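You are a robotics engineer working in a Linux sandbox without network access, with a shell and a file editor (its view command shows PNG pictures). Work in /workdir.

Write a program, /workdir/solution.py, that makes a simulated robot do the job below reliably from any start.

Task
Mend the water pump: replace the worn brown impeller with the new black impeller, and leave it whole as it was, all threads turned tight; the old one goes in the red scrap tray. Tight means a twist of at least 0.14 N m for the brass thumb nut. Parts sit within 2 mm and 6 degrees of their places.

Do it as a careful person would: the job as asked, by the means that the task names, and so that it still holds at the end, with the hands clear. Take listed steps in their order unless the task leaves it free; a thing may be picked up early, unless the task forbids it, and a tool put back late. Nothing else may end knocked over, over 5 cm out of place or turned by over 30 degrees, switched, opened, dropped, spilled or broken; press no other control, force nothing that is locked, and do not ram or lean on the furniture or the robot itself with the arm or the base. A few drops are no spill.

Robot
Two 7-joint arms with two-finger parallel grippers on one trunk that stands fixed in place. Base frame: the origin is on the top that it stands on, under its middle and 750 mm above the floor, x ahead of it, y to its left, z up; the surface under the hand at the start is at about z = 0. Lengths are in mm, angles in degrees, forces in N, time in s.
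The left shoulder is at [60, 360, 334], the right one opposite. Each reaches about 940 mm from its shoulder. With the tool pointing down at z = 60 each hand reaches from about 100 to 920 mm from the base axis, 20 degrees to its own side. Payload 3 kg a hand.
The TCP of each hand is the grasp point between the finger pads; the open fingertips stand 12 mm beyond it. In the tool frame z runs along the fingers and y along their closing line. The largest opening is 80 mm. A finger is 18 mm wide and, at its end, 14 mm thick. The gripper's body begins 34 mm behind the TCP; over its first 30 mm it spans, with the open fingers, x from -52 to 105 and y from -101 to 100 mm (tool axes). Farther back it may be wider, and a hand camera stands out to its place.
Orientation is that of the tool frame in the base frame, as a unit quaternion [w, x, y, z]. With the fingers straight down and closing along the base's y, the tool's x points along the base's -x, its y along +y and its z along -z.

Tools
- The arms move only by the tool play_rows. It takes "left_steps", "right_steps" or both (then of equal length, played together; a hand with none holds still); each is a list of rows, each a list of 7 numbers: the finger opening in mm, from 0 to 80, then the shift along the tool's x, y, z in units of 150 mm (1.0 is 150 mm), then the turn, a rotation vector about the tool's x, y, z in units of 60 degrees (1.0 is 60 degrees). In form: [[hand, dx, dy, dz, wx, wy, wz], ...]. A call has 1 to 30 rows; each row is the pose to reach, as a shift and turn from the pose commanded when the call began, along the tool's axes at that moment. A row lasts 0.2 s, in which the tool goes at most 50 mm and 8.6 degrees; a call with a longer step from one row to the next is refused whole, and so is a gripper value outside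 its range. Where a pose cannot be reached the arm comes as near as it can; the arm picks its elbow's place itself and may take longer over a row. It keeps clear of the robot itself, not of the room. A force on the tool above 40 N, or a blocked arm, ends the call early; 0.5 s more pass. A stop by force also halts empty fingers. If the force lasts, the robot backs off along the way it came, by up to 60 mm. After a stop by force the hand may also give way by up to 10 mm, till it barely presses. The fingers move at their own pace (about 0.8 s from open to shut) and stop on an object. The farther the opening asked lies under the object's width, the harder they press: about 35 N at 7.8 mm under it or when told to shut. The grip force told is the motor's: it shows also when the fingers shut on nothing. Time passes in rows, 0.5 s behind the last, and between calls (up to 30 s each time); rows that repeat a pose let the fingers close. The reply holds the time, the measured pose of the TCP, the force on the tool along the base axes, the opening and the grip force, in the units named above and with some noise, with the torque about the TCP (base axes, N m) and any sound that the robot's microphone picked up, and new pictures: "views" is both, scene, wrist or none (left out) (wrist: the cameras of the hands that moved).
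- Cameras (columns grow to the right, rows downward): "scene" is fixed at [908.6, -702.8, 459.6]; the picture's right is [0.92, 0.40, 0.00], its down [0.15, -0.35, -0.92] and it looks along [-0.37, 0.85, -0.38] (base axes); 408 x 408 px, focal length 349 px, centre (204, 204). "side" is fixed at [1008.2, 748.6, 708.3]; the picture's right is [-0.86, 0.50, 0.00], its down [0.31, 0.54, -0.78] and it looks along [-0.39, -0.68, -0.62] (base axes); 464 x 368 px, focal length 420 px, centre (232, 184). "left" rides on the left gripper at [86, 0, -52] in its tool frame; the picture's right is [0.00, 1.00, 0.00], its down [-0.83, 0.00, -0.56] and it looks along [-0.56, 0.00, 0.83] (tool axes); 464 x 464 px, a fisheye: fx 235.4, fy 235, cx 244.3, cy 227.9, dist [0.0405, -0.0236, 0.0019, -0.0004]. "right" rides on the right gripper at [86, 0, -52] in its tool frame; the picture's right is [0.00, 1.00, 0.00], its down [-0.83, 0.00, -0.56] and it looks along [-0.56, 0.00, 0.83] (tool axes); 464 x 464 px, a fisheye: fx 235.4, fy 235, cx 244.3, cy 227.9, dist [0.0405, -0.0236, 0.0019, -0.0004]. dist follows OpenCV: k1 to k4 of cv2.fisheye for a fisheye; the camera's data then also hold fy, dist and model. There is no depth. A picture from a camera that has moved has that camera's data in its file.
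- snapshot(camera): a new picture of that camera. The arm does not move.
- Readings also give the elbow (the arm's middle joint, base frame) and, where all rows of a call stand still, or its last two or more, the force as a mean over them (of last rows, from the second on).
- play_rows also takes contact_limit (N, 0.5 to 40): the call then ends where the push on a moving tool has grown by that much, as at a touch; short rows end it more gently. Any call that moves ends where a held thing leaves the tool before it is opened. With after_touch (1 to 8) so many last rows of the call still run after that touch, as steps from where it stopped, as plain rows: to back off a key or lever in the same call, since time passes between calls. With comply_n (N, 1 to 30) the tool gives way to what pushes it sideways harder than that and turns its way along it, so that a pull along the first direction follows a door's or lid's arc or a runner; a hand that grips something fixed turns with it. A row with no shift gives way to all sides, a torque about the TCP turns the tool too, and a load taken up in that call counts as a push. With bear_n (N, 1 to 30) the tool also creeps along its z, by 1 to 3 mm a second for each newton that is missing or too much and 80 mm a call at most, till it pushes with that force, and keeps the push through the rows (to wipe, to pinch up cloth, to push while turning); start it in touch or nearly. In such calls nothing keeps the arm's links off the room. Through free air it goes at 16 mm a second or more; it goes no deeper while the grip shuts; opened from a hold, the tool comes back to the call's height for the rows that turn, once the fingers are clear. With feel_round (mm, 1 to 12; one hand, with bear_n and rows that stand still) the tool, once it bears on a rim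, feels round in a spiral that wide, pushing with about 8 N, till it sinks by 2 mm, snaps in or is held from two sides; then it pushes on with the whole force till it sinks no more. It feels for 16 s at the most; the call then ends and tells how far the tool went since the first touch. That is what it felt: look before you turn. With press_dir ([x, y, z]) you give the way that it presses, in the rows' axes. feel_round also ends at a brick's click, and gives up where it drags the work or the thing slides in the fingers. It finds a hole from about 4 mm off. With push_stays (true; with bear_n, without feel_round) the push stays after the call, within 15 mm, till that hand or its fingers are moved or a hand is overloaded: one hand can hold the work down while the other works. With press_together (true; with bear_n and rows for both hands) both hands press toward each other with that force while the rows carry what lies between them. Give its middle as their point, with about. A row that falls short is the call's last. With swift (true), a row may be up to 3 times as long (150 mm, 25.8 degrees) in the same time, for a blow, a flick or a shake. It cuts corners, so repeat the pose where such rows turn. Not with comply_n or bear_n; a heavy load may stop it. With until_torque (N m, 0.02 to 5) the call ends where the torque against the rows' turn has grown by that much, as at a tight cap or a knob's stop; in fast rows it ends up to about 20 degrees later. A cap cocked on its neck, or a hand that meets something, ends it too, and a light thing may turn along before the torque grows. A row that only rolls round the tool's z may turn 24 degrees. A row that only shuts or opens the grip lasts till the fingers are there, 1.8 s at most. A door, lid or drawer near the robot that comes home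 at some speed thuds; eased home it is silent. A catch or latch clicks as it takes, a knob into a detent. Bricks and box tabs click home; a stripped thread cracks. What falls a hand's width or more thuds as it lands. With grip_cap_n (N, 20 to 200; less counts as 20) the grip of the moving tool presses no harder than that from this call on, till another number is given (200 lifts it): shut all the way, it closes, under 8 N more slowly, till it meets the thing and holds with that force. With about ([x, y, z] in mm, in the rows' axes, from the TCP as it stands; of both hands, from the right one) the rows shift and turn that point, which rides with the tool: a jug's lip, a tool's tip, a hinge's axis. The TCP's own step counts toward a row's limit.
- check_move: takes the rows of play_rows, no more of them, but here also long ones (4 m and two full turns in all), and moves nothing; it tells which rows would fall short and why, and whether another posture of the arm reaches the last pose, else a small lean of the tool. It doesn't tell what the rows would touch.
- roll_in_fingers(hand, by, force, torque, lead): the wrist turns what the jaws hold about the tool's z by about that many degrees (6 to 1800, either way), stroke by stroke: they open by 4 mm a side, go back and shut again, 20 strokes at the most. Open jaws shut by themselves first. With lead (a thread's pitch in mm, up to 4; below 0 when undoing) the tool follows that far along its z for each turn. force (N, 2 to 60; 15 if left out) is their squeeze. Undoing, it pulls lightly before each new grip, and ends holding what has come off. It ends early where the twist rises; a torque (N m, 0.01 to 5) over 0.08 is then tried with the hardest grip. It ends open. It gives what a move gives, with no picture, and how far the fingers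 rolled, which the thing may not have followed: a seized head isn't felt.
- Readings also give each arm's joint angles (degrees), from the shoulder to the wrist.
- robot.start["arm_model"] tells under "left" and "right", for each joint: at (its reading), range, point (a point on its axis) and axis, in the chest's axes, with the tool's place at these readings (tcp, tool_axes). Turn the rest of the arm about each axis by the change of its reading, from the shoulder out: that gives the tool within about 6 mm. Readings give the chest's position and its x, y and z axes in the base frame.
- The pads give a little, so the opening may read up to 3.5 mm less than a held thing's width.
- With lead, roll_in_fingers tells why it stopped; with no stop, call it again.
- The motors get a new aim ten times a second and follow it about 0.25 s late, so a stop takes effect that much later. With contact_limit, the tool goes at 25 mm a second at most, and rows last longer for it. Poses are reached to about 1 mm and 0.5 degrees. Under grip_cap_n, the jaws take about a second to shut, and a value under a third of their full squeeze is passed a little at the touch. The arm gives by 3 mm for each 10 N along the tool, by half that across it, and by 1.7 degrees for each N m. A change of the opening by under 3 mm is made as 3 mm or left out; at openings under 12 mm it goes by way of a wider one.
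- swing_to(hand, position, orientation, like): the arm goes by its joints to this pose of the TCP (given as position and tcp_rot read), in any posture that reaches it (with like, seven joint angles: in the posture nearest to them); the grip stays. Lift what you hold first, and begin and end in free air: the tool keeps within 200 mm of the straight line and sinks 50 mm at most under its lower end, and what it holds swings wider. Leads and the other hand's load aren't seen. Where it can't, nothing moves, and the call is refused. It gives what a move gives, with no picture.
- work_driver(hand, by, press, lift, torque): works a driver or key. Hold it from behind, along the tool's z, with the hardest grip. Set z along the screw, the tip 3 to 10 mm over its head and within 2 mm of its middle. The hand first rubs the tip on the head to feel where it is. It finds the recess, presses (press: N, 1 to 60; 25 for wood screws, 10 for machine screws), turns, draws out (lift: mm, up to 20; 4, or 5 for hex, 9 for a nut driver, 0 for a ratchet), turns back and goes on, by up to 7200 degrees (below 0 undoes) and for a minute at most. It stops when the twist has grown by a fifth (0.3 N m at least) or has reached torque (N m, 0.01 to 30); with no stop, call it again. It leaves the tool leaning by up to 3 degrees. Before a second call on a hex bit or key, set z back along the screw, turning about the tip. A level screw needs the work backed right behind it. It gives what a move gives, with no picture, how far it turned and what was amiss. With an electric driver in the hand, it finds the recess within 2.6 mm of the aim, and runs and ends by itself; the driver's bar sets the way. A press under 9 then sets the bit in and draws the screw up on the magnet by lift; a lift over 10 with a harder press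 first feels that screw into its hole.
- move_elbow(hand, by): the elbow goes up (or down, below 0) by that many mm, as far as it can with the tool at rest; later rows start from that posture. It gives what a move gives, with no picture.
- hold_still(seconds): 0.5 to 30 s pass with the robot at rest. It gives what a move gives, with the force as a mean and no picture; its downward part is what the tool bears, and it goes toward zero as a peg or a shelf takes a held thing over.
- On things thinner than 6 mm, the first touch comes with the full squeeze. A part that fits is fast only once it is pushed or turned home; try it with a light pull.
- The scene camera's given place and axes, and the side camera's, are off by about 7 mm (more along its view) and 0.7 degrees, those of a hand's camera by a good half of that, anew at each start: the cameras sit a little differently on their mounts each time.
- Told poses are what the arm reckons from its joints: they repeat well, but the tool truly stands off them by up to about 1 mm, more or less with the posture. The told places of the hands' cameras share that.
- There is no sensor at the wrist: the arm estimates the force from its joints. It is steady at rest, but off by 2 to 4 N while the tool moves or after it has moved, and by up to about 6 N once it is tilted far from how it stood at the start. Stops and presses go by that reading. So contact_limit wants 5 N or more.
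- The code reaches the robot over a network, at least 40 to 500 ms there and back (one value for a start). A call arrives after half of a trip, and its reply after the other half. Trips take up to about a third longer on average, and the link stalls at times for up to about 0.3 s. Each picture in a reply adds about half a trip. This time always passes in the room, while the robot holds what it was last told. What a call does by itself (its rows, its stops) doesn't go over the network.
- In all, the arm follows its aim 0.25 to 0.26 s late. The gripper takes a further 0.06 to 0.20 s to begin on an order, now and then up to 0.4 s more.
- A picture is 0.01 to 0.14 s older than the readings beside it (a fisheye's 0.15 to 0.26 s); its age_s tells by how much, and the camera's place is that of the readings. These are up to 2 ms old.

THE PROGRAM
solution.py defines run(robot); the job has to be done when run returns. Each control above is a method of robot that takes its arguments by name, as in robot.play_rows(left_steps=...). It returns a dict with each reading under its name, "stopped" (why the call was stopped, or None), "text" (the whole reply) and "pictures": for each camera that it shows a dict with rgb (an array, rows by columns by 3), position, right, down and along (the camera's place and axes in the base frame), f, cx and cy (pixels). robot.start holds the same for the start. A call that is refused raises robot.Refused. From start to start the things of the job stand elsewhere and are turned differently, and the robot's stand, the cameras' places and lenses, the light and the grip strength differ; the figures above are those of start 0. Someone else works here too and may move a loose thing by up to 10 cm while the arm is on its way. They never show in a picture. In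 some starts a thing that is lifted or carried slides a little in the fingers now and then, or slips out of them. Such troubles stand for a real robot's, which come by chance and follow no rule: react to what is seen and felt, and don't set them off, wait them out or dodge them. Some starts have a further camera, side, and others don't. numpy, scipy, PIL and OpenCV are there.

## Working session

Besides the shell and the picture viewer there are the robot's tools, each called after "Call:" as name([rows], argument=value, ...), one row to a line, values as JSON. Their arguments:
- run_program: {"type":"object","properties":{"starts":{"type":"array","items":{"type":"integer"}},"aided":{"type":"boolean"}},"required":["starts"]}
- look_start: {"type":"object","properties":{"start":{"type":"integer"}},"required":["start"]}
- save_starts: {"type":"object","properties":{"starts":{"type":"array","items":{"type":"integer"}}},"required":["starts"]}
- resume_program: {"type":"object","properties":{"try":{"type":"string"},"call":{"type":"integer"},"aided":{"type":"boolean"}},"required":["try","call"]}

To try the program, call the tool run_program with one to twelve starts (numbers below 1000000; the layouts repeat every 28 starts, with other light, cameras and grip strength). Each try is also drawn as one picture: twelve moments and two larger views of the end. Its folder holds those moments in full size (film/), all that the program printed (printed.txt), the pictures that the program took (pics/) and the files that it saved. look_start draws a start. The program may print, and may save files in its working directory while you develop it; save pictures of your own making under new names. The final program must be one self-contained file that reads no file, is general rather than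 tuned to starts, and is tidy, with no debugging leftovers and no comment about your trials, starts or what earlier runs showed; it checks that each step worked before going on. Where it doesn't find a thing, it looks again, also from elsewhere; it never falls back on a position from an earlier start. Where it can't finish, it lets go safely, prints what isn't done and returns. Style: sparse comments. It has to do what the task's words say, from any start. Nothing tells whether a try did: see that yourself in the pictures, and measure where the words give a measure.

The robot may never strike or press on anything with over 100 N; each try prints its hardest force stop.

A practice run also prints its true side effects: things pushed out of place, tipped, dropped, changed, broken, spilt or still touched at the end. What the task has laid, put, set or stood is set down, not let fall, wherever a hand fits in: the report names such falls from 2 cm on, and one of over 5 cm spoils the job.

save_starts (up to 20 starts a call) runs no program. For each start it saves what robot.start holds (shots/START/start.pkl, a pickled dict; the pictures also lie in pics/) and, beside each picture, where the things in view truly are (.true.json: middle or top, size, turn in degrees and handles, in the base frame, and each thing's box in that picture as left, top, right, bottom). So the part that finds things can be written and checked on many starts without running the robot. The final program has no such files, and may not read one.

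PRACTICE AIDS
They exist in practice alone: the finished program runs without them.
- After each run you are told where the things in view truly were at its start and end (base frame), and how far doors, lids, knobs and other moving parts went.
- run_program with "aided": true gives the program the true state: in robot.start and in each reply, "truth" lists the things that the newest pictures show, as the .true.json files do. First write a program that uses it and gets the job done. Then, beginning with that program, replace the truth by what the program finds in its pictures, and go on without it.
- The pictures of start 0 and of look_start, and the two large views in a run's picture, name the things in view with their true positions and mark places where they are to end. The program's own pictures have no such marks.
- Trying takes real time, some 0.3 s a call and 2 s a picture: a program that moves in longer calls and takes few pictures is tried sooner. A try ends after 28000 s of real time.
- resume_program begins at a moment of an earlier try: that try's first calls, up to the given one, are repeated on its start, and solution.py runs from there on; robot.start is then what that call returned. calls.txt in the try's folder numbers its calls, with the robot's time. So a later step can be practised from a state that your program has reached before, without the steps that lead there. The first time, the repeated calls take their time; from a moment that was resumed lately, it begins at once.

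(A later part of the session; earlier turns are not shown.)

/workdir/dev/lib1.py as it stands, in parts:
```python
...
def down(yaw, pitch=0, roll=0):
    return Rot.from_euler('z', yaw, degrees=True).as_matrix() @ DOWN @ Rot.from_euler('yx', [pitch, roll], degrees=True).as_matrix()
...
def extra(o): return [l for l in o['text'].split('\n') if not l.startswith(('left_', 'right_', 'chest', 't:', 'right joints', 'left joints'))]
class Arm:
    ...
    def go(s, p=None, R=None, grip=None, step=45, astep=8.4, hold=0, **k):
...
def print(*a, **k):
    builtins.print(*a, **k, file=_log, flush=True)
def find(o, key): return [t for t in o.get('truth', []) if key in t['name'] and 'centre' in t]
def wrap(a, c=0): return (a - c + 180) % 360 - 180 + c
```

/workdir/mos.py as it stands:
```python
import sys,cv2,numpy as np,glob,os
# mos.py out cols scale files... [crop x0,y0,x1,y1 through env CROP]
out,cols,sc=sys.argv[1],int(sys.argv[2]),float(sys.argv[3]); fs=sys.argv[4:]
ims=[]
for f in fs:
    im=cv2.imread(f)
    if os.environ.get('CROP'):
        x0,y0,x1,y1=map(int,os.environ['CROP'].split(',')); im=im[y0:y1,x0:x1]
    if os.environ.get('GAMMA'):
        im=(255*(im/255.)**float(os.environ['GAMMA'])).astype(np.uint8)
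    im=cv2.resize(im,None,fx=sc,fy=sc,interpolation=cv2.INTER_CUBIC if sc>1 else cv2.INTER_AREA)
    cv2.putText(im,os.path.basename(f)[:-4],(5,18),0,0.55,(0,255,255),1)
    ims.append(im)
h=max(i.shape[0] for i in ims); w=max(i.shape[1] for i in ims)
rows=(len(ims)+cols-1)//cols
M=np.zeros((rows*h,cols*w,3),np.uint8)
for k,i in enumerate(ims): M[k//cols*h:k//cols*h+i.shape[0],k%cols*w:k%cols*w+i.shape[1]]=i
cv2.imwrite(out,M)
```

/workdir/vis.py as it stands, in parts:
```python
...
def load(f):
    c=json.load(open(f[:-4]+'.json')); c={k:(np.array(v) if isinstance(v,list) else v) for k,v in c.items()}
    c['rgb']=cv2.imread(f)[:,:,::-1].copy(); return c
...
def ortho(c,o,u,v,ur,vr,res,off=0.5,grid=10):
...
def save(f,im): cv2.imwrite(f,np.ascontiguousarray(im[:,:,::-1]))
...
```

```bash
cd /workdir; cat > lg.sh <<'E'
#!/bin/bash
sed 's/  */ /g; s/\[ /[/g; s/ \]/]/g; s/ \[\]$//' $1/log.txt | cut -c1-${2:-330}
E
chmod +x lg.sh; for d in runs/008*; do echo $d; ./lg.sh $d | sed 's/\] \[[^]]*\] yaw/] yaw/; s/ q7 [-0-9.]*//' | grep -v real; done; grep real runs/008_start2/log.txt | head -3
```

```text
runs/008_start0
high t 3.6 p [504.3 134.1 150.4] e [0.3 0.1 0.4] yaw 45.5 f [0.8 -0.5 0.5] T [0.04 0.1 0.05] w 30.0 gf 0.1
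above t 4.9 p [504.4 134.1 90.7] e [0.4 0.1 0.7] yaw 45.5 f [0.3 2.2 -1.2] T [-0.35 0.03 0.09] w 30.0 gf 0.0
down t 6.1 p [504.1 134.1 71.2] e [0.1 0.1 0.2] yaw 45.5 f [2. 1.1 0.1] T [-0.14 0.23 0.05] w 30.0 gf 0.0
 [504.0, 134.0, 59.0] 139.0 0
shut t 9.4 p [504. 134. 71.3] e [0. 0. 0.3] yaw 45.5 f [2. 1.2 0.] T [-0.14 0.22 0.03] w 21.0 gf 35.2
tighten t 10.8 p [504. 134. 71.3] e [0. 0. 0.3] yaw 43.8 f [0.9 -0.6 1.5] T [0.06 0.13 0.1] w 21.0 gf 34.7
tighten t 12.3 p [504. 134. 71.3] e [0. 0. 0.3] yaw 42.5 f [-0.1 0.9 0.1] T [-0.09 0. 0.15] w 21.0 gf 34.8
tighten t 13.8 p [504. 134. 71.3] e [0. 0. 0.3] yaw 41.0 f [-1. 0.8 0.6] T [-0.13 -0.12 0.14] w 21.0 gf 35.1
 t 13.8 p [504. 134. 71.3] e [0. 0. 0.3] yaw 41.0 f [-1. 0.8 0.6] T [-0.13 -0.12 0.14] w 21.0 gf 35.1
 [504.0, 134.0, 59.0] 134.0 0
tighten t 15.7 p [504. 133.9 71.3] e [0. -0.1 0.3] yaw 39.4 f [-1.2 0.8 -0.6] T [-0.2 -0.12 0.18] w 21.0 gf 35.4
tighten t 17.1 p [504.1 134. 71.3] e [0.1 0. 0.3] yaw 38.1 f [0.8 -0.7 0.6] T [0.02 -0.12 0.12] w 21.0 gf 35.0
tighten t 18.6 p [504.1 134. 71.3] e [0.1 0. 0.3] yaw 36.6 f [2.9 2.7 0.4] T [-0.3 0.14 0.] w 21.0 gf 35.1
 t 18.6 p [504.1 134. 71.3] e [0.1 0. 0.3] yaw 36.6 f [2.9 2.7 0.4] T [-0.3 0.14 0.] w 21.0 gf 35.1
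 [504.0, 134.0, 59.0] 131.0 0
tighten t 20.5 p [504.1 133.9 71.3] e [0.1 -0.1 0.3] yaw 31.4 f [0.1 1.4 0.] T [-0.15 0.04 -0.03] w 20.7 gf 35.3
tighten t 21.9 p [504.1 133.9 71.3] e [0.1 -0.1 0.3] yaw 26.2 f [0.8 -0.1 -1.3] T [0.11 0. -0.08] w 20.4 gf 34.6
tighten t 23.4 p [504.1 133.9 71.3] e [0.1 -0.1 0.3] yaw 21.1 f [-1.4 0.3 0.2] T [-0.05 0.03 0.12] w 19.8 gf 34.9
 t 23.4 p [504.1 133.9 71.3] e [0.1 -0.1 0.3] yaw 21.1 f [-1.4 0.3 0.2] T [-0.05 0.03 0.12] w 19.8 gf 34.9
 [504.0, 134.0, 59.0] 131.0 0
tighten t 25.3 p [504.1 133.9 71.3] e [0.1 -0.1 0.3] yaw 16.6 f [1.7 0.7 -0.8] T [-0.11 0.27 0.2] w 19.8 gf 35.0
tighten t 26.7 p [504.1 133.9 71.3] e [0.1 -0.1 0.3] yaw 11.7 f [1.9 1.5 -0.2] T [0.01 0.02 0.29] w 19.8 gf 35.0
tighten t 28.2 p [504.1 133.9 71.3] e [0.1 -0.1 0.3] yaw 6.5 f [-0.6 -2.2 3.2] T [0.14 0.12 0.23] w 19.8 gf 34.3
 t 28.2 p [504.1 133.9 71.3] e [0.1 -0.1 0.3] yaw 6.5 f [-0.6 -2.2 3.2] T [0.14 0.12 0.23] w 19.8 gf 34.3
 [504.0, 134.0, 59.0] 120.0 0
tighten t 30.1 p [504.1 133.8 71.3] e [0.1 -0.2 0.3] yaw 1.8 f [-1. -1.1 2.8] T [-0.22 0.06 0.34] w 19.8 gf 34.9
tighten t 31.6 p [504. 133.8 71.3] e [0. -0.2 0.3] yaw -3.0 f [0.4 -1.2 -1.5] T [0.14 -0.07 0.35] w 20.1 gf 34.9
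open t 34.5 p [504. 133.8 71.2] e [0. -0.2 0.2] yaw -3.7 f [1.3 0.4 0.5] T [-0.15 0.08 0.09] w 30.0 gf 0.1
 [504.0, 134.0, 59.0] 114.0 0
shut t 39.0 p [503.9 133.8 71.2] e [-0.1 -0.2 0.2] yaw -2.4 f [-1.2 -2.3 0.7] T [-0.27 0.03 0.22] w 19.8 gf 34.9
loosen t 40.4 p [503.9 133.8 71.2] e [-0.1 -0.2 0.2] yaw -1.1 f [1.3 2. -0.4] T [-0.22 -0.06 0.1] w 19.8 gf 34.9
loosen t 41.9 p [504. 133.8 71.2] e [0. -0.2 0.2] yaw 0.1 f [-0.7 -0.1 -0.4] T [-0.08 -0.13 -0.14] w 19.8 gf 34.8
loosen t 43.3 p [504. 133.8 71.1] e [0. -0.2 0.1] yaw 1.5 f [-0.1 1.4 0.] T [-0.42 -0.06 -0.09] w 19.8 gf 35.1
 t 43.3 p [504. 133.8 71.1] e [0. -0.2 0.1] yaw 1.5 f [-0.1 1.4 0.] T [-0.42 -0.06 -0.09] w 19.8 gf 35.1
 [504.0, 134.0, 59.0] 114.0 0
loosen t 45.3 p [504.1 133.8 71.1] e [0.1 -0.2 0.1] yaw 2.7 f [1.7 0.9 -0.9] T [0.09 0.14 -0.17] w 19.8 gf 35.0
loosen t 46.8 p [504.1 133.8 71.1] e [0.1 -0.2 0.1] yaw 4.1 f [1.1 -1.7 -1.1] T [0.08 0.14 -0.46] w 19.8 gf 34.6
loosen t 48.2 p [504.1 133.8 71.1] e [0.1 -0.2 0.1] yaw 6.0 f [0.2 -0.7 0.3] T [-0.16 -0.15 -0.28] w 19.8 gf 34.8
 t 48.2 p [504.1 133.8 71.1] e [0.1 -0.2 0.1] yaw 6.0 f [0.2 -0.7 0.3] T [-0.16 -0.15 -0.28] w 19.8 gf 34.8
 [504.0, 134.0, 59.0] 116.0 0
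loosen t 50.2 p [504.1 133.9 71.1] e [0.1 -0.1 0.1] yaw 7.3 f [1.7 1.3 -1.6] T [-0.02 0.2 -0.14] w 19.8 gf 34.9
loosen t 51.6 p [504.1 133.9 71.1] e [0.1 -0.1 0.1] yaw 8.7 f [0.3 0.1 0.4] T [0.02 -0.03 -0.34] w 19.8 gf 35.0
before t 53.1 p [504.1 133.9 71.1] e [0.1 -0.1 0.1] yaw 8.9 f [-0.3 0. 1.1] T [0.03 0.02 0.02] w 19.8 gf 35.1
until t 54.6 p [504. 133.8 71.1] e [0. 0. 0.] yaw 6.3 f [-1.6 0. 0.5] T [0.08 -0.21 -0.13] w 19.8 gf 34.4 ['stopped in row 3 (right hand): the torque grew by the amount asked; the commanded pose is now the measured one']
 [504.0, 134.0, 59.0] 119.0 0
after t 56.5 p [504. 133.8 71.1] e [0. 0. 0.] yaw 6.7 f [-1.7 0.7 0.7] T [-0.34 -0.21 0.01] w 19.8 gf 34.7
runs/008_start2
high t 6.0 p [484. 63.9 149.4] e [0. -0.1 -0.6] yaw 111.9 f [0.4 -0.3 -0.3] T [-0.03 -0.1 0.1] w 30.0 gf 0.0
above t 7.2 p [484.5 64.2 89.8] e [0.5 0.2 -0.2] yaw 111.9 f [0.9 1.2 0.] T [-0.23 0.03 0.19] w 30.0 gf 0.0
down t 8.5 p [484.6 63.7 71.3] e [0.6 -0.3 0.3] yaw 112.0 f [1.8 -0.2 0.3] T [-0.1 0.31 0.] w 30.0 gf 0.0
 [484.0, 64.0, 59.0] 26.0 0
stroke 3 t 18.6 p [483.2 64.7 72.1] e [-0.8 0.7 0.32] yaw 112.2 f [-0.8 2.2 1.5] T [0.01 0.24 -0.02] w 20.0 gf 21.0
 [484.0, 65.0, 60.0] -47.0 0
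stroke 6 t 28.7 p [483.2 64.6 72.2] e [-0.8 0.6 -0.36] yaw 111.8 f [-0.1 3.2 -1.5] T [-0.12 0.12 0.13] w 20.0 gf 20.2
 [484.0, 65.0, 61.0] -137.0 0
stroke 9 t 38.2 p [483.1 64.9 73.5] e [-0.9 0.9 0.16] yaw 112.0 f [-1. 4. -0.2] T [-0.15 -0.03 0.33] w 20.0 gf 20.7
 [484.0, 65.0, 62.0] 136.0 0
stroke 12 t 48.9 p [483.2 64.6 73.9] e [-0.8 0.6 -0.22] yaw 112.0 f [-1. 3.1 -0.7] T [-0.21 -0.06 0.24] w 20.0 gf 20.0
 [484.0, 65.0, 63.0] 43.0 0
stroke 15 t 59.6 p [482.8 65.5 75.4] e [-1.2 1.5 0.5] yaw 112.0 f [-0.9 3.8 2.6] T [-0.18 0.16 0.08] w 20.0 gf 20.5
 [484.0, 65.0, 63.0] -45.0 0
 pull t 61.2 p [482.8 65.5 75.4] e [-1.2 1.5 -2.5] yaw 112.0 f [1.6 6.1 -4.4] T [-0.07 0.15 0.06] w 20.0 gf 20.2
stroke 18 t 72.3 p [482.9 65.2 75.8] e [-1.1 1.2 0.12] yaw 112.0 f [-0.5 5.6 -0.7] T [-0.25 0.09 0.22] w 20.0 gf 21.0
 [484.0, 65.0, 64.0] -136.0 0
 pull t 73.9 p [482.9 65.1 75.8] e [-1.1 1.1 -2.88] yaw 112.0 f [1.9 7.5 -7.7] T [-0.24 0.05 0.22] w 20.0 gf 20.5
stroke 21 t 84.9 p [483.3 64.3 76.5] e [-0.7 0.3 0.04] yaw 112.0 f [0. 2.6 0.4] T [-0.05 0.18 0.11] w 20.0 gf 20.6
 [484.0, 65.0, 65.0] 133.0 0
 pull t 86.4 p [483.2 64.3 76.6] e [-0.8 0.3 -2.86] yaw 112.0 f [2.3 4.9 -6.6] T [-0.05 0.16 0.12] w 20.0 gf 20.1
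stroke 24 t 97.3 p [483.4 64.3 77.4] e [-0.6 0.3 0.16] yaw 111.8 f [-1. 2.9 -0.1] T [0.07 0.14 0.12] w 20.0 gf 20.4
 [484.0, 64.0, 66.0] 43.0 0
 pull t 99.0 p [483.7 64.3 79.9] e [-0.3 0.3 -0.34] yaw 111.8 f [-0.5 3.1 -1.] T [0.03 0.05 0.06] w 20.0 gf 20.9
free t 99.0 p [483.7 64.3 79.9] e [-0.3 0.3 -0.34] yaw 111.8 f [-0.5 3.1 -1.] T [0.03 0.05 0.06] w 20.0 gf 20.9
 [484.0, 64.0, 68.0] 43.0 0
up t 101.1 p [484. 63.3 100.2] e [0. -0.7 -0.04] yaw 111.8 f [0.9 1. -0.7] T [-0.11 0.17 0.09] w 20.0 gf 34.0
 [484.0, 64.0, 88.0] 43.0 0
up t 102.9 p [483.7 63.5 140.1] e [-0.3 -0.5 -0.14] yaw 111.8 f [0.1 2.6 -0.5] T [-0.27 0.13 0.08] w 20.0 gf 33.6
 [484.0, 64.0, 128.0] 43.0 0
up t 107.0 p [544.1 63.9 140.1] e [0.1 -0.1 0.1] yaw 0.5 f [0.4 0.2 -1.3] T [-0.17 0.01 0.26] w 20.0 gf 33.7
back t 112.5 p [484.2 64.4 85.7] e [0.2 0.4 0.46] yaw 111.9 f [0.7 0. 1.8] T [0.12 0.21 -0.01] w 20.0 gf 33.1
touch t 114.0 p [484. 63.9 85.8] e [0. 0. 0.] yaw 111.9 f [1.5 0.5 -0.4] T [-0.07 0.14 0.07] w 20.0 gf 33.3 ["stopped in row 3 (right hand): the force on the tool changed by as much as was asked; the commanded pose now lies on the row's line, as far along as the tool got"]
 [484.0, 64.0, 74.0] 43.0 1
hold t 115.9 p [483.9 64.2 85.8] e [-0.1 0.3 0.] yaw 111.9 f [1.4 0.4 -0.8] T [-0.06 0.14 0.07] w 20.0 gf 33.7
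first t 117.5 p [484.3 64.2 86.2] e [0.3 0.3 0.4] yaw 16.8 f [-0.2 -0.1 1.2] T [-0.15 0.29 0.17] w 20.0 gf 20.8
 [484.0, 64.0, 74.0] -52.0 1
on 3 t 127.8 p [481.6 64.2 84.4] e [-2.4 0.3 -0.62] yaw 15.6 f [-5. -0.5 1.] T [0.05 0.23 0.11] w 19.6 gf 22.2
 [484.0, 65.0, 65.0] 38.0 0
on 6 t 137.8 p [482.4 64.7 83.5] e [-1.6 0.8 -0.74] yaw 15.6 f [-2.5 -0.9 0.1] T [0.07 0.25 0.] w 19.6 gf 20.5
 [484.0, 65.0, 64.0] 129.0 0
on 9 t 150.5 p [482.2 64.5 83.] e [-1.81 0.6 -0.46] yaw 15.6 f [-3. 0.4 -0.2] T [-0.04 0.18 0.08] w 19.6 gf 19.9
 [484.0, 65.0, 63.0] -142.0 0
on 12 t 160.1 p [482.3 64.4 81.6] e [-1.71 0.5 -1.08] yaw 15.5 f [-6. -2.5 1.4] T [0.09 0.26 0.18] w 19.6 gf 19.9
 [484.0, 65.0, 62.0] -51.0 0
on 15 t 170.5 p [482.9 64.7 81.2] e [-1.11 0.8 -0.7] yaw 15.6 f [-2.3 -0.1 -0.1] T [-0.01 0.26 0.17] w 19.6 gf 19.9
 [484.0, 65.0, 62.0] 40.0 0
on 18 t 180.7 p [481.8 64.4 80.4] e [-2.21 0.5 -0.72] yaw 15.7 f [-6.5 1.9 1.3] T [-0.12 0.07 -0.09] w 20.7 gf 26.8
 [484.0, 65.0, 61.0] 146.0 0
on 21 t 193.6 p [483.1 64.4 80.5] e [0. 0. 0.] yaw 110.9 f [1.6 0.7 -0.4] T [-0.12 0.15 0.05] w 27.8 gf 0.1 ['stopped in row 25 (right hand): the torque grew by the amount asked; the commanded pose is now the measured one']
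 [484.0, 65.0, 61.0] -51.0 0
hold t 195.9 p [483.3 64.5 80.5] e [0.2 0.1 0.] yaw 110.8 f [1.5 0.5 -0.2] T [-0.1 0.13 0.05] w 19.6 gf 20.4
real 29.170612812042236
real 37.29812026023865
real 33.328588247299194
```

```bash
cd /workdir; cat > dev/e7.py <<'E'
def run(robot):
    a = Arm(robot, 'right'); l = Arm(robot, 'left')
    l.go([450, 520, 380])
    P = np.array(find(robot.start, 'housing')[0]['centre'])
    ns = [np.array(t['centre']) for t in find(robot.start, 'nut')]
    psi = [wrap(np.degrees(np.arctan2(*(n - P)[1::-1])), 70) for n in ns]
    k = int(np.argmin([abs(p - 40) for p in psi])); N = ns[k] * [1, 1, 0]; psi = psi[k]
    A, B, nl, ns_, W = {440: (8, 2.5, 1, 1, 24), 456: (8, 2.5, 2, 1, 24), 458: (10, 3.5, 1, 1, 24), 546: (7, 2.0, 2, 1, 24), 517: (8, 3.5, 2, 1, 26), 574: (7, 2.5, 2, 2, 24)}[int(P[0])]
    print(A, B, nl, ns_, W)
    def snap(tag, key='nut'):
        o = robot.snapshot(camera='right'); 
        for t in o.get('truth', []):
            if key in t['name'] and np.hypot(*(np.array(t['centre']) - N)[:2]) < 40: print(tag, a.o['t'], '%.0f' % (time.time() - t0), t['centre'], t['yaw'], t['tilt'], a.w, a.p - a.cp, a.f, extra(a.o))
        return o
    t0 = time.time()
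    a.go(N + [0, 0, 150], down(psi - 10), grip=30)
    a.go(N + [0, 0, 72], step=20)
    a.rows([[0] + [0] * 6] + [[0, 0, 0, 0, 0, 0, -20 * j] for j in (1, 2)] + [[W, 0, 0, 0, 0, 0, -40]]); snap('loosened')
    def rub(sign):
        n = 28 // (2 * (nl + ns_))
        pts = [(-A, -B * sign), (A, -B * sign), (A, B * sign), (-A, B * sign)]
        rows = [[W, -A, 0, 0, 0, 0, 0]]; last = np.array([-A, 0.])
        for i in range(4 * n):
            q = np.array(pts[i % 4]); m = nl if i % 2 else ns_
            for j in range(1, m + 1): rows.append([W, *(last + (q - last) * j / m), 0, 0, 0, 0])
            last = q
        rows.append([W, 0, 0, 0, 0, 0, 0])
        a.rows(rows)
    for i in range(6):
        rub(1); snap('off')
    for i in range(6):
        rub(-1); snap('on')
E
cat dev/lib1.py dev/e7.py > solution.py
```

```text
(no output)
```

Call:
run_program(starts=[0,2,3,4,5,6], aided=true)

```text
start 0: the program ran to its end; ended at 97 s after 29 calls; force stops 0; side effects: none; picture: runs/009_start0/film.png
truly, at the start (base frame, mm): water pump base middle [440.0, 137.0, 63.0], turned 139.0 degrees; black impeller middle [695.0, -199.0, 20.0], turned -130.0 degrees; cream pump housing middle [440.0, 137.0, 59.0], turned 139.0 degrees; blue slinger ring middle [440.0, 137.0, 81.0], turned 139.0 degrees; brass thumb nut middle [451.0, 74.0, 59.0], turned 139.0 degrees; brass thumb nut middle [376.0, 139.0, 59.0], turned 139.0 degrees; brass thumb nut middle [504.0, 134.0, 59.0], turned 139.0 degrees; brass thumb nut middle [428.0, 200.0, 59.0], turned 139.0 degrees; red scrap tray top [538.0, 387.0, 4.0], turned 91.0 degrees; red scrap tray middle [538.0, 387.0, 15.0], turned 91.0 degrees; pump board middle [445.0, -200.0, 5.0], turned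 90.0 degrees; water pump leaflet middle [183.0, -18.0, 133.0], turned 88.0 degrees; used spark plug middle [426.0, 745.0, 45.0], turned 0.0 degrees; used spark plug middle [390.0, 745.0, 45.0], turned 0.0 degrees; spark plug block middle [426.0, 745.0, 15.0], turned 0.0 degrees; new part board middle [648.0, -199.0, 11.0], turned 88.0 degrees
truly, at the end (base frame, mm): water pump base middle [440.0, 137.0, 63.0], turned 139.0 degrees; black impeller middle [695.0, -199.0, 20.0], turned -130.0 degrees; cream pump housing middle [440.0, 137.0, 59.0], turned 139.0 degrees; blue slinger ring middle [440.0, 137.0, 81.0], turned 139.0 degrees; brass thumb nut middle [451.0, 74.0, 59.0], turned 139.0 degrees; brass thumb nut middle [376.0, 139.0, 59.0], turned 139.0 degrees; brass thumb nut middle [504.0, 134.0, 59.0], turned 173.0 degrees; brass thumb nut middle [428.0, 200.0, 59.0], turned 139.0 degrees; red scrap tray top [538.0, 387.0, 4.0], turned 91.0 degrees; red scrap tray middle [538.0, 387.0, 15.0], turned 91.0 degrees; pump board middle [445.0, -200.0, 5.0], turned 90.0 degrees; water pump leaflet middle [183.0, -18.0, 133.0], turned 88.0 degrees; new part board middle [648.0, -199.0, 11.0], turned 88.0 degrees; used spark plug middle [426.0, 745.0, 45.0], turned 0.0 degrees; used spark plug middle [390.0, 745.0, 45.0], turned 0.0 degrees; spark plug block middle [426.0, 745.0, 15.0], turned 0.0 degrees

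start 2: the program ran to its end; ended at 89 s after 29 calls; force stops 0; side effects: none; picture: runs/009_start2/film.png
truly, at the start (base frame, mm): water pump base middle [456.0, 7.0, 63.0], turned 26.0 degrees; black impeller middle [697.0, -334.0, 20.0], turned 68.0 degrees; cream pump housing middle [456.0, 7.0, 59.0], turned 26.0 degrees; blue slinger ring middle [456.0, 7.0, 81.0], turned 26.0 degrees; brass thumb nut middle [394.0, 21.0, 59.0], turned 26.0 degrees; brass thumb nut middle [484.0, 64.0, 59.0], turned 26.0 degrees; brass thumb nut middle [429.0, -51.0, 59.0], turned 26.0 degrees; brass thumb nut middle [519.0, -7.0, 59.0], turned 26.0 degrees; red scrap tray top [563.0, 305.0, 4.0], turned 87.0 degrees; red scrap tray middle [563.0, 305.0, 15.0], turned 87.0 degrees; pump board middle [445.0, -300.0, 5.0], turned 90.0 degrees; new part board middle [645.0, -295.0, 11.0], turned 90.0 degrees
truly, at the end (base frame, mm): water pump base middle [456.0, 7.0, 63.0], turned 26.0 degrees; black impeller middle [697.0, -334.0, 20.0], turned 68.0 degrees; cream pump housing middle [456.0, 7.0, 59.0], turned 26.0 degrees; blue slinger ring middle [456.0, 7.0, 81.0], turned 26.0 degrees; brass thumb nut middle [394.0, 21.0, 59.0], turned 26.0 degrees; brass thumb nut middle [484.0, 65.0, 59.0], turned 24.0 degrees; brass thumb nut middle [429.0, -51.0, 59.0], turned 26.0 degrees; brass thumb nut middle [519.0, -7.0, 59.0], turned 26.0 degrees; red scrap tray top [563.0, 305.0, 4.0], turned 87.0 degrees; red scrap tray middle [563.0, 305.0, 15.0], turned 87.0 degrees; water pump leaflet middle [165.0, 13.0, 133.0], turned 89.0 degrees; used spark plug middle [426.0, 645.0, 45.0], turned 0.0 degrees; used spark plug middle [390.0,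 645.0, 45.0], turned 0.0 degrees; pump board middle [445.0, -300.0, 5.0], turned 90.0 degrees; spark plug block middle [426.0, 645.0, 15.0], turned 0.0 degrees; new part board middle [645.0, -295.0, 11.0], turned 90.0 degrees
truly, parts that move: plug tester hood turns from 0 (shut) to 100 (open) degrees: -0 at the start, -0 to -0 on the way, -0 at the end

start 3: the program ran to its end; ended at 100 s after 29 calls; force stops 0; side effects: none; picture: runs/009_start3/film.png
truly, at the start (base frame, mm): water pump base middle [458.0, 127.0, 63.0], turned 46.0 degrees; black impeller middle [691.0, -207.0, 20.0], turned -74.0 degrees; cream pump housing middle [458.0, 127.0, 59.0], turned 46.0 degrees; blue slinger ring middle [458.0, 127.0, 81.0], turned 46.0 degrees; brass thumb nut middle [394.0, 119.0, 59.0], turned 46.0 degrees; brass thumb nut middle [464.0, 190.0, 59.0], turned 46.0 degrees; brass thumb nut middle [452.0, 63.0, 59.0], turned 46.0 degrees; brass thumb nut middle [522.0, 135.0, 59.0], turned 46.0 degrees; red scrap tray top [543.0, 355.0, 4.0], turned 92.0 degrees; red scrap tray middle [543.0, 355.0, 15.0], turned 92.0 degrees; pump board middle [445.0, -200.0, 5.0], turned 90.0 degrees; new part board middle [657.0, -195.0, 11.0], turned 88.0 degrees; water pump leaflet middle [165.0, -7.0, 133.0], turned 90.0 degrees
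truly, at the end (base frame, mm): water pump base middle [458.0, 127.0, 63.0], turned 46.0 degrees; black impeller middle [691.0, -207.0, 20.0], turned -74.0 degrees; cream pump housing middle [458.0, 127.0, 59.0], turned 46.0 degrees; blue slinger ring middle [458.0, 127.0, 81.0], turned 46.0 degrees; brass thumb nut middle [394.0, 119.0, 59.0], turned 46.0 degrees; brass thumb nut middle [464.0, 191.0, 59.0], turned 46.0 degrees; brass thumb nut middle [451.0, 63.0, 59.0], turned 46.0 degrees; brass thumb nut middle [521.0, 135.0, 59.0], turned -167.0 degrees; red scrap tray top [543.0, 355.0, 4.0], turned 92.0 degrees; red scrap tray middle [543.0, 355.0, 15.0], turned 92.0 degrees; pump board middle [445.0, -200.0, 5.0], turned 90.0 degrees; new part board middle [657.0, -195.0, 11.0], turned 88.0 degrees; water pump leaflet middle [165.0, -7.0, 133.0], turned 90.0 degrees; used spark plug middle [426.0, 745.0, 45.0], turned 0.0 degrees; used spark plug middle [390.0, 745.0, 45.0], turned 0.0 degrees; spark plug block middle [426.0, 745.0, 15.0], turned 0.0 degrees

start 4: the program ran to its end; ended at 78 s after 29 calls; force stops 0; side effects: none; picture: runs/009_start4/film.png
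truly, at the start (base frame, mm): water pump base middle [546.0, 16.0, 63.0], turned 163.0 degrees; black impeller middle [696.0, -263.0, 20.0], turned 24.0 degrees; cream pump housing middle [546.0, 16.0, 59.0], turned 163.0 degrees; blue slinger ring middle [546.0, 16.0, 81.0], turned 163.0 degrees; brass thumb nut middle [582.0, -36.0, 59.0], turned 163.0 degrees; brass thumb nut middle [486.0, -8.0, 59.0], turned 163.0 degrees; brass thumb nut middle [605.0, 40.0, 59.0], turned 163.0 degrees; brass thumb nut middle [510.0, 69.0, 59.0], turned 163.0 degrees; red scrap tray top [542.0, 287.0, 4.0], turned 92.0 degrees; new part board middle [645.0, -295.0, 11.0], turned 90.0 degrees; pump board middle [445.0, -300.0, 5.0], turned 90.0 degrees; red scrap tray middle [542.0, 287.0, 15.0], turned 92.0 degrees
truly, at the end (base frame, mm): water pump base middle [546.0, 16.0, 63.0], turned 163.0 degrees; black impeller middle [696.0, -263.0, 20.0], turned 24.0 degrees; cream pump housing middle [546.0, 16.0, 59.0], turned 163.0 degrees; blue slinger ring middle [546.0, 16.0, 81.0], turned 163.0 degrees; brass thumb nut middle [582.0, -36.0, 59.0], turned 163.0 degrees; brass thumb nut middle [486.0, -8.0, 59.0], turned 163.0 degrees; brass thumb nut middle [605.0, 40.0, 59.0], turned 166.0 degrees; brass thumb nut middle [510.0, 69.0, 59.0], turned 163.0 degrees; red scrap tray top [542.0, 287.0, 4.0], turned 92.0 degrees; red scrap tray middle [542.0, 287.0, 15.0], turned 92.0 degrees; new part board middle [645.0, -295.0, 11.0], turned 90.0 degrees; used spark plug middle [426.0, 645.0, 45.0], turned 0.0 degrees; used spark plug middle [390.0, 645.0, 45.0], turned 0.0 degrees; pump board middle [445.0, -300.0, 5.0], turned 90.0 degrees; spark plug block middle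 [426.0, 645.0, 15.0], turned 0.0 degrees; water pump leaflet middle [194.0, -49.0, 133.0], turned 91.0 degrees

start 5: the program ran to its end; ended at 87 s after 29 calls; force stops 0; side effects: none; picture: runs/009_start5/film.png
truly, at the start (base frame, mm): water pump base middle [517.0, 7.0, 63.0], turned 102.0 degrees; black impeller middle [709.0, -291.0, 20.0], turned -85.0 degrees; cream pump housing middle [517.0, 7.0, 59.0], turned 102.0 degrees; blue slinger ring middle [517.0, 7.0, 81.0], turned 102.0 degrees; brass thumb nut middle [489.0, -51.0, 59.0], turned 102.0 degrees; brass thumb nut middle [467.0, 47.0, 59.0], turned 102.0 degrees; brass thumb nut middle [567.0, -33.0, 59.0], turned 102.0 degrees; brass thumb nut middle [545.0, 64.0, 59.0], turned 102.0 degrees; red scrap tray top [552.0, 231.0, 4.0], turned 89.0 degrees; red scrap tray middle [552.0, 231.0, 15.0], turned 89.0 degrees; pump board middle [445.0, -350.0, 5.0], turned 90.0 degrees; new part board middle [662.0, -334.0, 11.0], turned 84.0 degrees; used spark plug middle [426.0, 595.0, 45.0], turned 0.0 degrees
truly, at the end (base frame, mm): water pump base middle [517.0, 7.0, 63.0], turned 103.0 degrees; black impeller middle [709.0, -291.0, 20.0], turned -85.0 degrees; cream pump housing middle [517.0, 7.0, 59.0], turned 103.0 degrees; blue slinger ring middle [517.0, 7.0, 81.0], turned 103.0 degrees; brass thumb nut middle [488.0, -51.0, 59.0], turned 103.0 degrees; brass thumb nut middle [467.0, 47.0, 59.0], turned 103.0 degrees; brass thumb nut middle [566.0, -33.0, 59.0], turned 103.0 degrees; brass thumb nut middle [545.0, 64.0, 59.0], turned 95.0 degrees; red scrap tray top [552.0, 231.0, 4.0], turned 89.0 degrees; red scrap tray middle [552.0, 231.0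, 15.0], turned 89.0 degrees; water pump leaflet middle [194.0, 9.0, 133.0], turned 97.0 degrees; used spark plug middle [426.0, 595.0, 45.0], turned 0.0 degrees; used spark plug middle [390.0, 595.0, 45.0], turned 0.0 degrees; spark plug block middle [426.0, 595.0, 15.0], turned 0.0 degrees; plug tester hood middle [182.0, 700.0, 127.0], turned to -0.0 degrees (shut 0.0, open 100.0); new part board middle [662.0, -334.0, 11.0], turned 84.0 degrees
truly, parts that move: plug tester hood turns from 0 (shut) to 100 (open) degrees: -0 at the start, -0 to -0 on the way, -0 at the end; spark plug tester test key slides from 0 (shut) to 2 (open) mm: -0 at the start, -0 to -0 on the way, -0 at the end

start 6: the program ran to its end; ended at 82 s after 29 calls; force stops 0; side effects: none; picture: runs/009_start6/film.png
truly, at the start (base frame, mm): water pump base middle [574.0, 108.0, 63.0], turned 113.0 degrees; black impeller middle [708.0, -255.0, 11.0], turned 84.0 degrees; cream pump housing middle [574.0, 108.0, 59.0], turned 113.0 degrees; blue slinger ring middle [574.0, 108.0, 81.0], turned 113.0 degrees; brass thumb nut middle [556.0, 47.0, 59.0], turned 113.0 degrees; brass thumb nut middle [518.0, 139.0, 59.0], turned 113.0 degrees; brass thumb nut middle [630.0, 78.0, 59.0], turned 113.0 degrees; brass thumb nut middle [592.0, 170.0, 59.0], turned 113.0 degrees; red scrap tray top [535.0, 394.0, 4.0], turned 91.0 degrees; red scrap tray middle [535.0, 394.0, 15.0], turned 91.0 degrees; new part board middle [660.0, -170.0, 11.0], turned 96.0 degrees; pump board middle [445.0, -200.0, 5.0], turned 90.0 degrees
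truly, at the end (base frame, mm): water pump base middle [574.0, 108.0, 63.0], turned 113.0 degrees; black impeller middle [708.0, -255.0, 11.0], turned 84.0 degrees; cream pump housing middle [574.0, 108.0, 59.0], turned 113.0 degrees; blue slinger ring middle [574.0, 108.0, 81.0], turned 113.0 degrees; brass thumb nut middle [556.0, 47.0, 59.0], turned 113.0 degrees; brass thumb nut middle [518.0, 139.0, 59.0], turned 113.0 degrees; brass thumb nut middle [630.0, 78.0, 59.0], turned 113.0 degrees; brass thumb nut middle [592.0, 170.0, 59.0], turned 113.0 degrees; red scrap tray top [535.0, 394.0, 4.0], turned 91.0 degrees; red scrap tray middle [535.0, 394.0, 15.0], turned 91.0 degrees; new part board middle [660.0, -170.0, 11.0], turned 96.0 degrees; water pump leaflet middle [190.0, 82.0, 133.0], turned 89.0 degrees; pump board middle [445.0, -200.0, 5.0], turned 90.0 degrees; used spark plug middle [426.0, 745.0, 45.0], turned 0.0 degrees; used spark plug middle [390.0, 745.0, 45.0], turned 0.0 degrees; spark plug block middle [426.0, 745.0, 15.0], turned 0.0 degrees
```

```bash
cd /workdir; for d in runs/009*; do echo $d; ./lg.sh $d 120; done
```

```text
runs/009_start0
8 2.5 1 1 24
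loosened 7.8 13 [504.0, 134.0, 60.0] 179.0 0 24.0 [0.1 0. 0.2] [0.7 1.5 0.2]
off 15.2 37 [504.0, 134.0, 61.0] -87.0 0 24.0 [0.3 -0.3 -0.2] [1.2 0.7 0.1]
off 22.6 56 [504.0, 134.0, 62.0] 61.0 0 24.0 [0.2 -0.5 -0.5] [-1. 1.8 0.1]
off 29.9 71 [504.0, 134.0, 64.0] 159.0 0 24.0 [-0.1 0.3 -0.3] [0.4 2.1 1.4]
off 37.3 83 [504.0, 134.0, 65.0] -108.0 0 24.0 [-0.1 0.4 -0.1] [-0.6 -0.4 -0.8]
off 44.6 95 [504.0, 134.0, 65.0] 6.0 0 24.0 [-0.1 0.3 -0.1] [-1.1 0.4 -0.7]
off 52.0 107 [504.0, 134.0, 65.0] -122.0 0 24.0 [-0.3 -0.3 0.] [1.4 0.1 -1.7]
on 59.4 120 [504.0, 134.0, 64.0] 112.0 0 24.0 [-0.1 0. 0.] [2.1 1.9 -0.1]
on 66.8 132 [504.0, 134.0, 63.0] 77.0 0 24.0 [-0.3 0. 0.3] [0.9 1.9 0.7]
on 74.1 147 [504.0, 134.0, 62.0] 21.0 0 24.0 [-0.1 -0.3 -0.2] [0.5 0.6 0.4]
on 81.5 168 [504.0, 134.0, 61.0] 51.0 0 24.0 [0.1 -0.5 -0.2] [1.7 1.3 -0.8]
on 88.8 186 [504.0, 134.0, 60.0] 48.0 0 24.0 [0. -0.6 -0.3] [0.4 0.3 -1.2]
on 96.2 203 [504.0, 134.0, 59.0] 173.0 0 24.0 [0.1 0.2 0.1] [2.3 0.5 -1.5]
runs/009_start2
8 2.5 2 1 24
loosened 9.4 13 [484.0, 65.0, 60.0] 64.0 0 24.1 [0.2 -0.1 -0.3] [1.2 -0.2 -1.2]
off 15.9 31 [484.0, 65.0, 60.0] -61.0 0 24.1 [0.2 0.4 -0.7] [0.4 0.6 0.5]
off 22.5 54 [484.0, 65.0, 61.0] -161.0 0 24.1 [0.7 -0.4 -0.8] [1.6 0. 0.6]
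off 29.0 77 [484.0, 65.0, 62.0] 80.0 0 24.1 [0.1 0.4 0.1] [1.1 1.3 -0.5]
off 35.6 92 [484.0, 65.0, 62.0] -55.0 0 24.1 [-0.3 -0.4 -0.3] [1.2 -1. -0.7]
off 42.2 106 [484.0, 65.0, 63.0] -151.0 0 24.1 [-0.1 -0.4 -0.6] [0.8 0.7 -0.8]
off 48.7 118 [484.0, 65.0, 64.0] 114.0 0 24.1 [0.2 -0.1 -0.6] [1. 0.2 -0.2]
on 55.3 130 [484.0, 65.0, 63.0] 158.0 0 24.1 [0.2 -0.5 -0.7] [2.2 -0.4 0.1]
on 61.8 144 [484.0, 65.0, 62.0] -166.0 0 24.1 [0.4 -0.3 -0.2] [-0.7 0.8 0.3]
on 68.4 161 [484.0, 65.0, 61.0] -132.0 0 24.1 [0.1 -0.5 -0.6] [0.2 -0.2 -1.3]
on 74.9 180 [484.0, 65.0, 60.0] -108.0 0 24.1 [0.7 -0.6 -0.7] [0.5 -0.3 0.5]
on 81.4 202 [484.0, 65.0, 59.0] 28.0 0 24.1 [0.7 -0.1 0.1] [1.4 0.2 0.1]
on 88.0 215 [484.0, 65.0, 59.0] 24.0 0 24.1 [0.6 -0.3 -0.2] [0.2 0.7 -0.4]
runs/009_start3
10 3.5 1 1 24
loosened 9.1 12 [522.0, 135.0, 60.0] 82.0 0 24.0 [0.2 -0.1 0.] [-0.9 0.1 0.]
off 16.7 36 [522.0, 135.0, 61.0] 16.0 0 24.0 [0.4 -0.2 -0.1] [-1. -1.2 -0.3]
off 24.1 58 [522.0, 135.0, 63.0] -71.0 0 24.0 [0. 0. 0.2] [-0.7 -0.6 -0.2]
off 31.6 76 [522.0, 135.0, 65.0] -166.0 0 24.0 [0.2 0.1 0.6] [-0.3 -0.7 -0.6]
off 39.1 93 [521.0, 135.0, 65.0] -98.0 0 24.0 [0.3 0.2 0.2] [0.9 -2. 0.7]
off 46.6 108 [521.0, 135.0, 65.0] 64.0 0 24.0 [0.5 0.6 0.6] [1.1 -0.7 -1.1]
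off 54.0 122 [521.0, 135.0, 65.0] -112.0 0 24.0 [0.3 0.3 0.4] [-0.1 -1.1 1.8]
on 61.5 136 [522.0, 135.0, 64.0] -36.0 0 24.0 [0.5 -0.3 0.1] [0.4 -1.8 -0.5]
on 69.1 151 [522.0, 135.0, 62.0] 58.0 0 24.0 [1. -0.3 -0.1] [0.3 -0.4 0.1]
on 76.6 169 [522.0, 135.0, 60.0] 74.0 0 24.0 [0.7 0.3 -0.1] [0.5 -1.2 1.7]
on 84.0 189 [521.0, 135.0, 59.0] -166.0 0 24.0 [0.8 -0.4 0.4] [1.7 -1. 0.]
on 91.5 208 [521.0, 135.0, 59.0] -166.0 0 24.0 [0.5 -0.5 0.1] [-0.2 -1.5 -0.7]
on 98.9 223 [521.0, 135.0, 59.0] -167.0 0 24.0 [0.5 -0.3 -0.3] [2.7 -1.4 -0.5]
runs/009_start4
7 2.0 2 1 24
loosened 7.4 10 [605.0, 40.0, 60.0] -156.0 0 24.1 [0. 0.1 0.6] [0.4 0.3 -0.9]
off 13.3 26 [605.0, 40.0, 60.0] 21.0 0 24.1 [0.3 0.1 0.] [0.3 0.6 -1.1]
off 19.2 47 [605.0, 40.0, 61.0] -166.0 0 24.1 [-0.7 0.1 0.2] [-0.4 -0.1 -0.9]
off 25.0 68 [605.0, 40.0, 61.0] 24.0 0 24.1 [0.3 0.2 0.4] [0.1 -0.3 0.]
off 30.9 86 [605.0, 40.0, 62.0] -171.0 0 24.1 [-0.4 0.1 0.1] [-0.3 -0.2 -0.1]
off 36.7 101 [605.0, 40.0, 62.0] -17.0 0 24.1 [0.2 0.1 0.6] [0.8 1. -0.5]
off 42.6 113 [605.0, 40.0, 62.0] 151.0 0 24.1 [0.2 0.4 0.6] [-0.5 0.5 -0.2]
on 48.4 124 [605.0, 40.0, 62.0] -33.0 0 24.1 [0.1 0.3 0.4] [1.1 1.1 -0.4]
on 54.3 138 [605.0, 40.0, 61.0] 135.0 0 24.1 [-0.1 -0.2 0.3] [0.7 0.2 0.]
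on 60.2 152 [605.0, 40.0, 61.0] -45.0 0 24.1 [0.2 0.5 0.2] [1.5 0.7 -0.3]
on 66.0 166 [605.0, 40.0, 60.0] 119.0 0 24.1 [0.9 -0.6 0.5] [0.1 -0.6 -1.1]
on 71.8 183 [605.0, 40.0, 60.0] -41.0 0 24.1 [0.4 -0.3 0.6] [0.4 -0.2 -0.6]
on 77.7 201 [605.0, 40.0, 59.0] 166.0 0 24.1 [0.8 -0.3 0.3] [0. 0.4 0.2]
runs/009_start5
8 3.5 2 1 26
loosened 8.5 13 [545.0, 64.0, 60.0] 135.0 0 26.0 [-0.5 1.3 0.4] [-2.1 -1.3 -0.8]
off 14.9 34 [545.0, 64.0, 60.0] -53.0 0 26.0 [-0.8 1. 0.7] [-0.9 -0.9 -1.1]
off 21.4 54 [545.0, 64.0, 61.0] 131.0 0 26.0 [-0.2 0.4 0.6] [-0.9 -0.2 0.]
off 27.9 73 [545.0, 64.0, 61.0] -46.0 0 26.0 [-0.1 0.5 0.9] [0.1 -0.5 -2.1]
off 34.4 89 [545.0, 64.0, 62.0] 131.0 0 26.0 [0. 0.8 0.8] [-0.4 -0.8 -1.6]
off 40.8 103 [545.0, 64.0, 62.0] -54.0 0 26.0 [-0.6 0.7 0.2] [-1.4 -2.1 -2.6]
off 47.3 116 [545.0, 64.0, 63.0] 129.0 0 26.0 [-1. 1.1 0.6] [-0.9 -0.7 -1.2]
on 53.7 128 [545.0, 64.0, 62.0] -160.0 0 26.0 [-1. 1.1 0.2] [-1.1 -3.1 -1.7]
on 60.2 147 [545.0, 64.0, 61.0] -63.0 0 26.0 [-0.6 0.7 0.9] [-0.6 -0.5 -3.]
on 66.7 169 [545.0, 64.0, 60.0] -15.0 0 26.0 [-0.4 0.2 0.8] [-0.5 -0.6 -0.7]
on 73.1 186 [545.0, 64.0, 59.0] 105.0 0 26.0 [0. 0.4 1.2] [-1.3 -2.3 -1.7]
on 79.5 203 [545.0, 64.0, 59.0] 98.0 0 26.0 [-0.3 1. 1.] [-0.2 -1.7 -1.6]
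on 86.0 220 [545.0, 64.0, 59.0] 95.0 0 26.0 [0. 0.8 0.2] [0.5 -0.7 -2.8]
runs/009_start6
7 2.5 2 2 24
loosened 8.8 11 [592.0, 170.0, 60.0] 151.0 0 24.0 [0. 0.1 0.] [-0.3 -0.6 2.6]
off 14.8 29 [592.0, 170.0, 60.0] -48.0 0 24.0 [0. 0.5 0.5] [0.7 -0.3 0.]
off 20.9 50 [592.0, 170.0, 61.0] 129.0 0 24.0 [0. 0.3 -0.1] [1.4 -0.8 0.8]
off 27.0 71 [592.0, 170.0, 61.0] -55.0 0 24.0 [-0.3 0.1 -0.4] [1. 0.3 1.5]
off 33.1 89 [592.0, 170.0, 62.0] 135.0 0 24.0 [0.1 -0.2 0.] [-0.1 0.4 1.]
off 39.2 105 [592.0, 170.0, 62.0] -59.0 0 24.0 [0.7 0.1 -0.2] [-0.4 0.7 0.3]
off 45.4 116 [592.0, 170.0, 62.0] 103.0 0 24.0 [0.6 0.3 0.5] [-0.2 1.2 -0.4]
on 51.4 128 [592.0, 170.0, 62.0] -87.0 0 24.0 [-0.1 0.7 -0.2] [1. -0.4 -0.5]
on 57.5 144 [592.0, 170.0, 61.0] 59.0 0 24.0 [-0.6 0.4 -0.1] [2.2 0.3 1.4]
on 63.6 158 [592.0, 170.0, 61.0] -140.0 0 24.0 [0. 0.4 0.3] [1.2 0.6 0.7]
on 69.8 176 [592.0, 170.0, 60.0] 29.0 0 24.0 [-0.1 0. -0.5] [1.7 1.2 0.8]
on 75.8 197 [592.0, 170.0, 60.0] -154.0 0 24.0 [1. 0.3 0.5] [0.2 0.4 -0.2]
on 81.9 213 [592.0, 170.0, 59.0] 113.0 0 24.0 [0.7 0.3 0.2] [0.5 0.2 0.5]
```

```bash
cd /workdir; python3 -c "
from vis import *
P='runs/003_start0/pics/'
t=np.radians(139); u=[np.cos(t),np.sin(t),0]; v=[np.sin(t),-np.cos(t),0]
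c=load(P+'028_right.png')
a=ortho(c,[440,137,76],u,v,(-80,80),(-70,70),.2)
b=ortho(c,[440,137,69],u,v,(-80,80),(-70,70),.2)
c2=load(P+'023_right.png')
d=ortho(c2,[440,137,125],u,v,(-80,80),(-70,70),.2)
e=ortho(c2,[440,137,69],u,v,(-80,80),(-70,70),.2)
save('tmp/a.png',np.vstack([np.hstack([a,b]),np.hstack([d,e])]))
"; P=runs/008_start2/pics; ls $P/*right.png | tr '\n' ' '; F=$(ls $P/*_right.png | sed -n '2p;10,14p'); CROP=110,130,380,400 python3 mos.py tmp/b.png 3 2.2 $F
```

```text
runs/008_start2/pics/000_right.png runs/008_start2/pics/006_right.png runs/008_start2/pics/009_right.png runs/008_start2/pics/012_right.png runs/008_start2/pics/015_right.png runs/008_start2/pics/018_right.png runs/008_start2/pics/021_right.png runs/008_start2/pics/026_right.png runs/008_start2/pics/031_right.png runs/008_start2/pics/036_right.png runs/008_start2/pics/038_right.png runs/008_start2/pics/040_right.png runs/008_start2/pics/043_right.png runs/008_start2/pics/045_right.png runs/008_start2/pics/050_right.png runs/008_start2/pics/054_right.png runs/008_start2/pics/057_right.png runs/008_start2/pics/060_right.png runs/008_start2/pics/063_right.png runs/008_start2/pics/066_right.png runs/008_start2/pics/069_right.png runs/008_start2/pics/072_right.png runs/008_start2/pics/075_right.png 
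```

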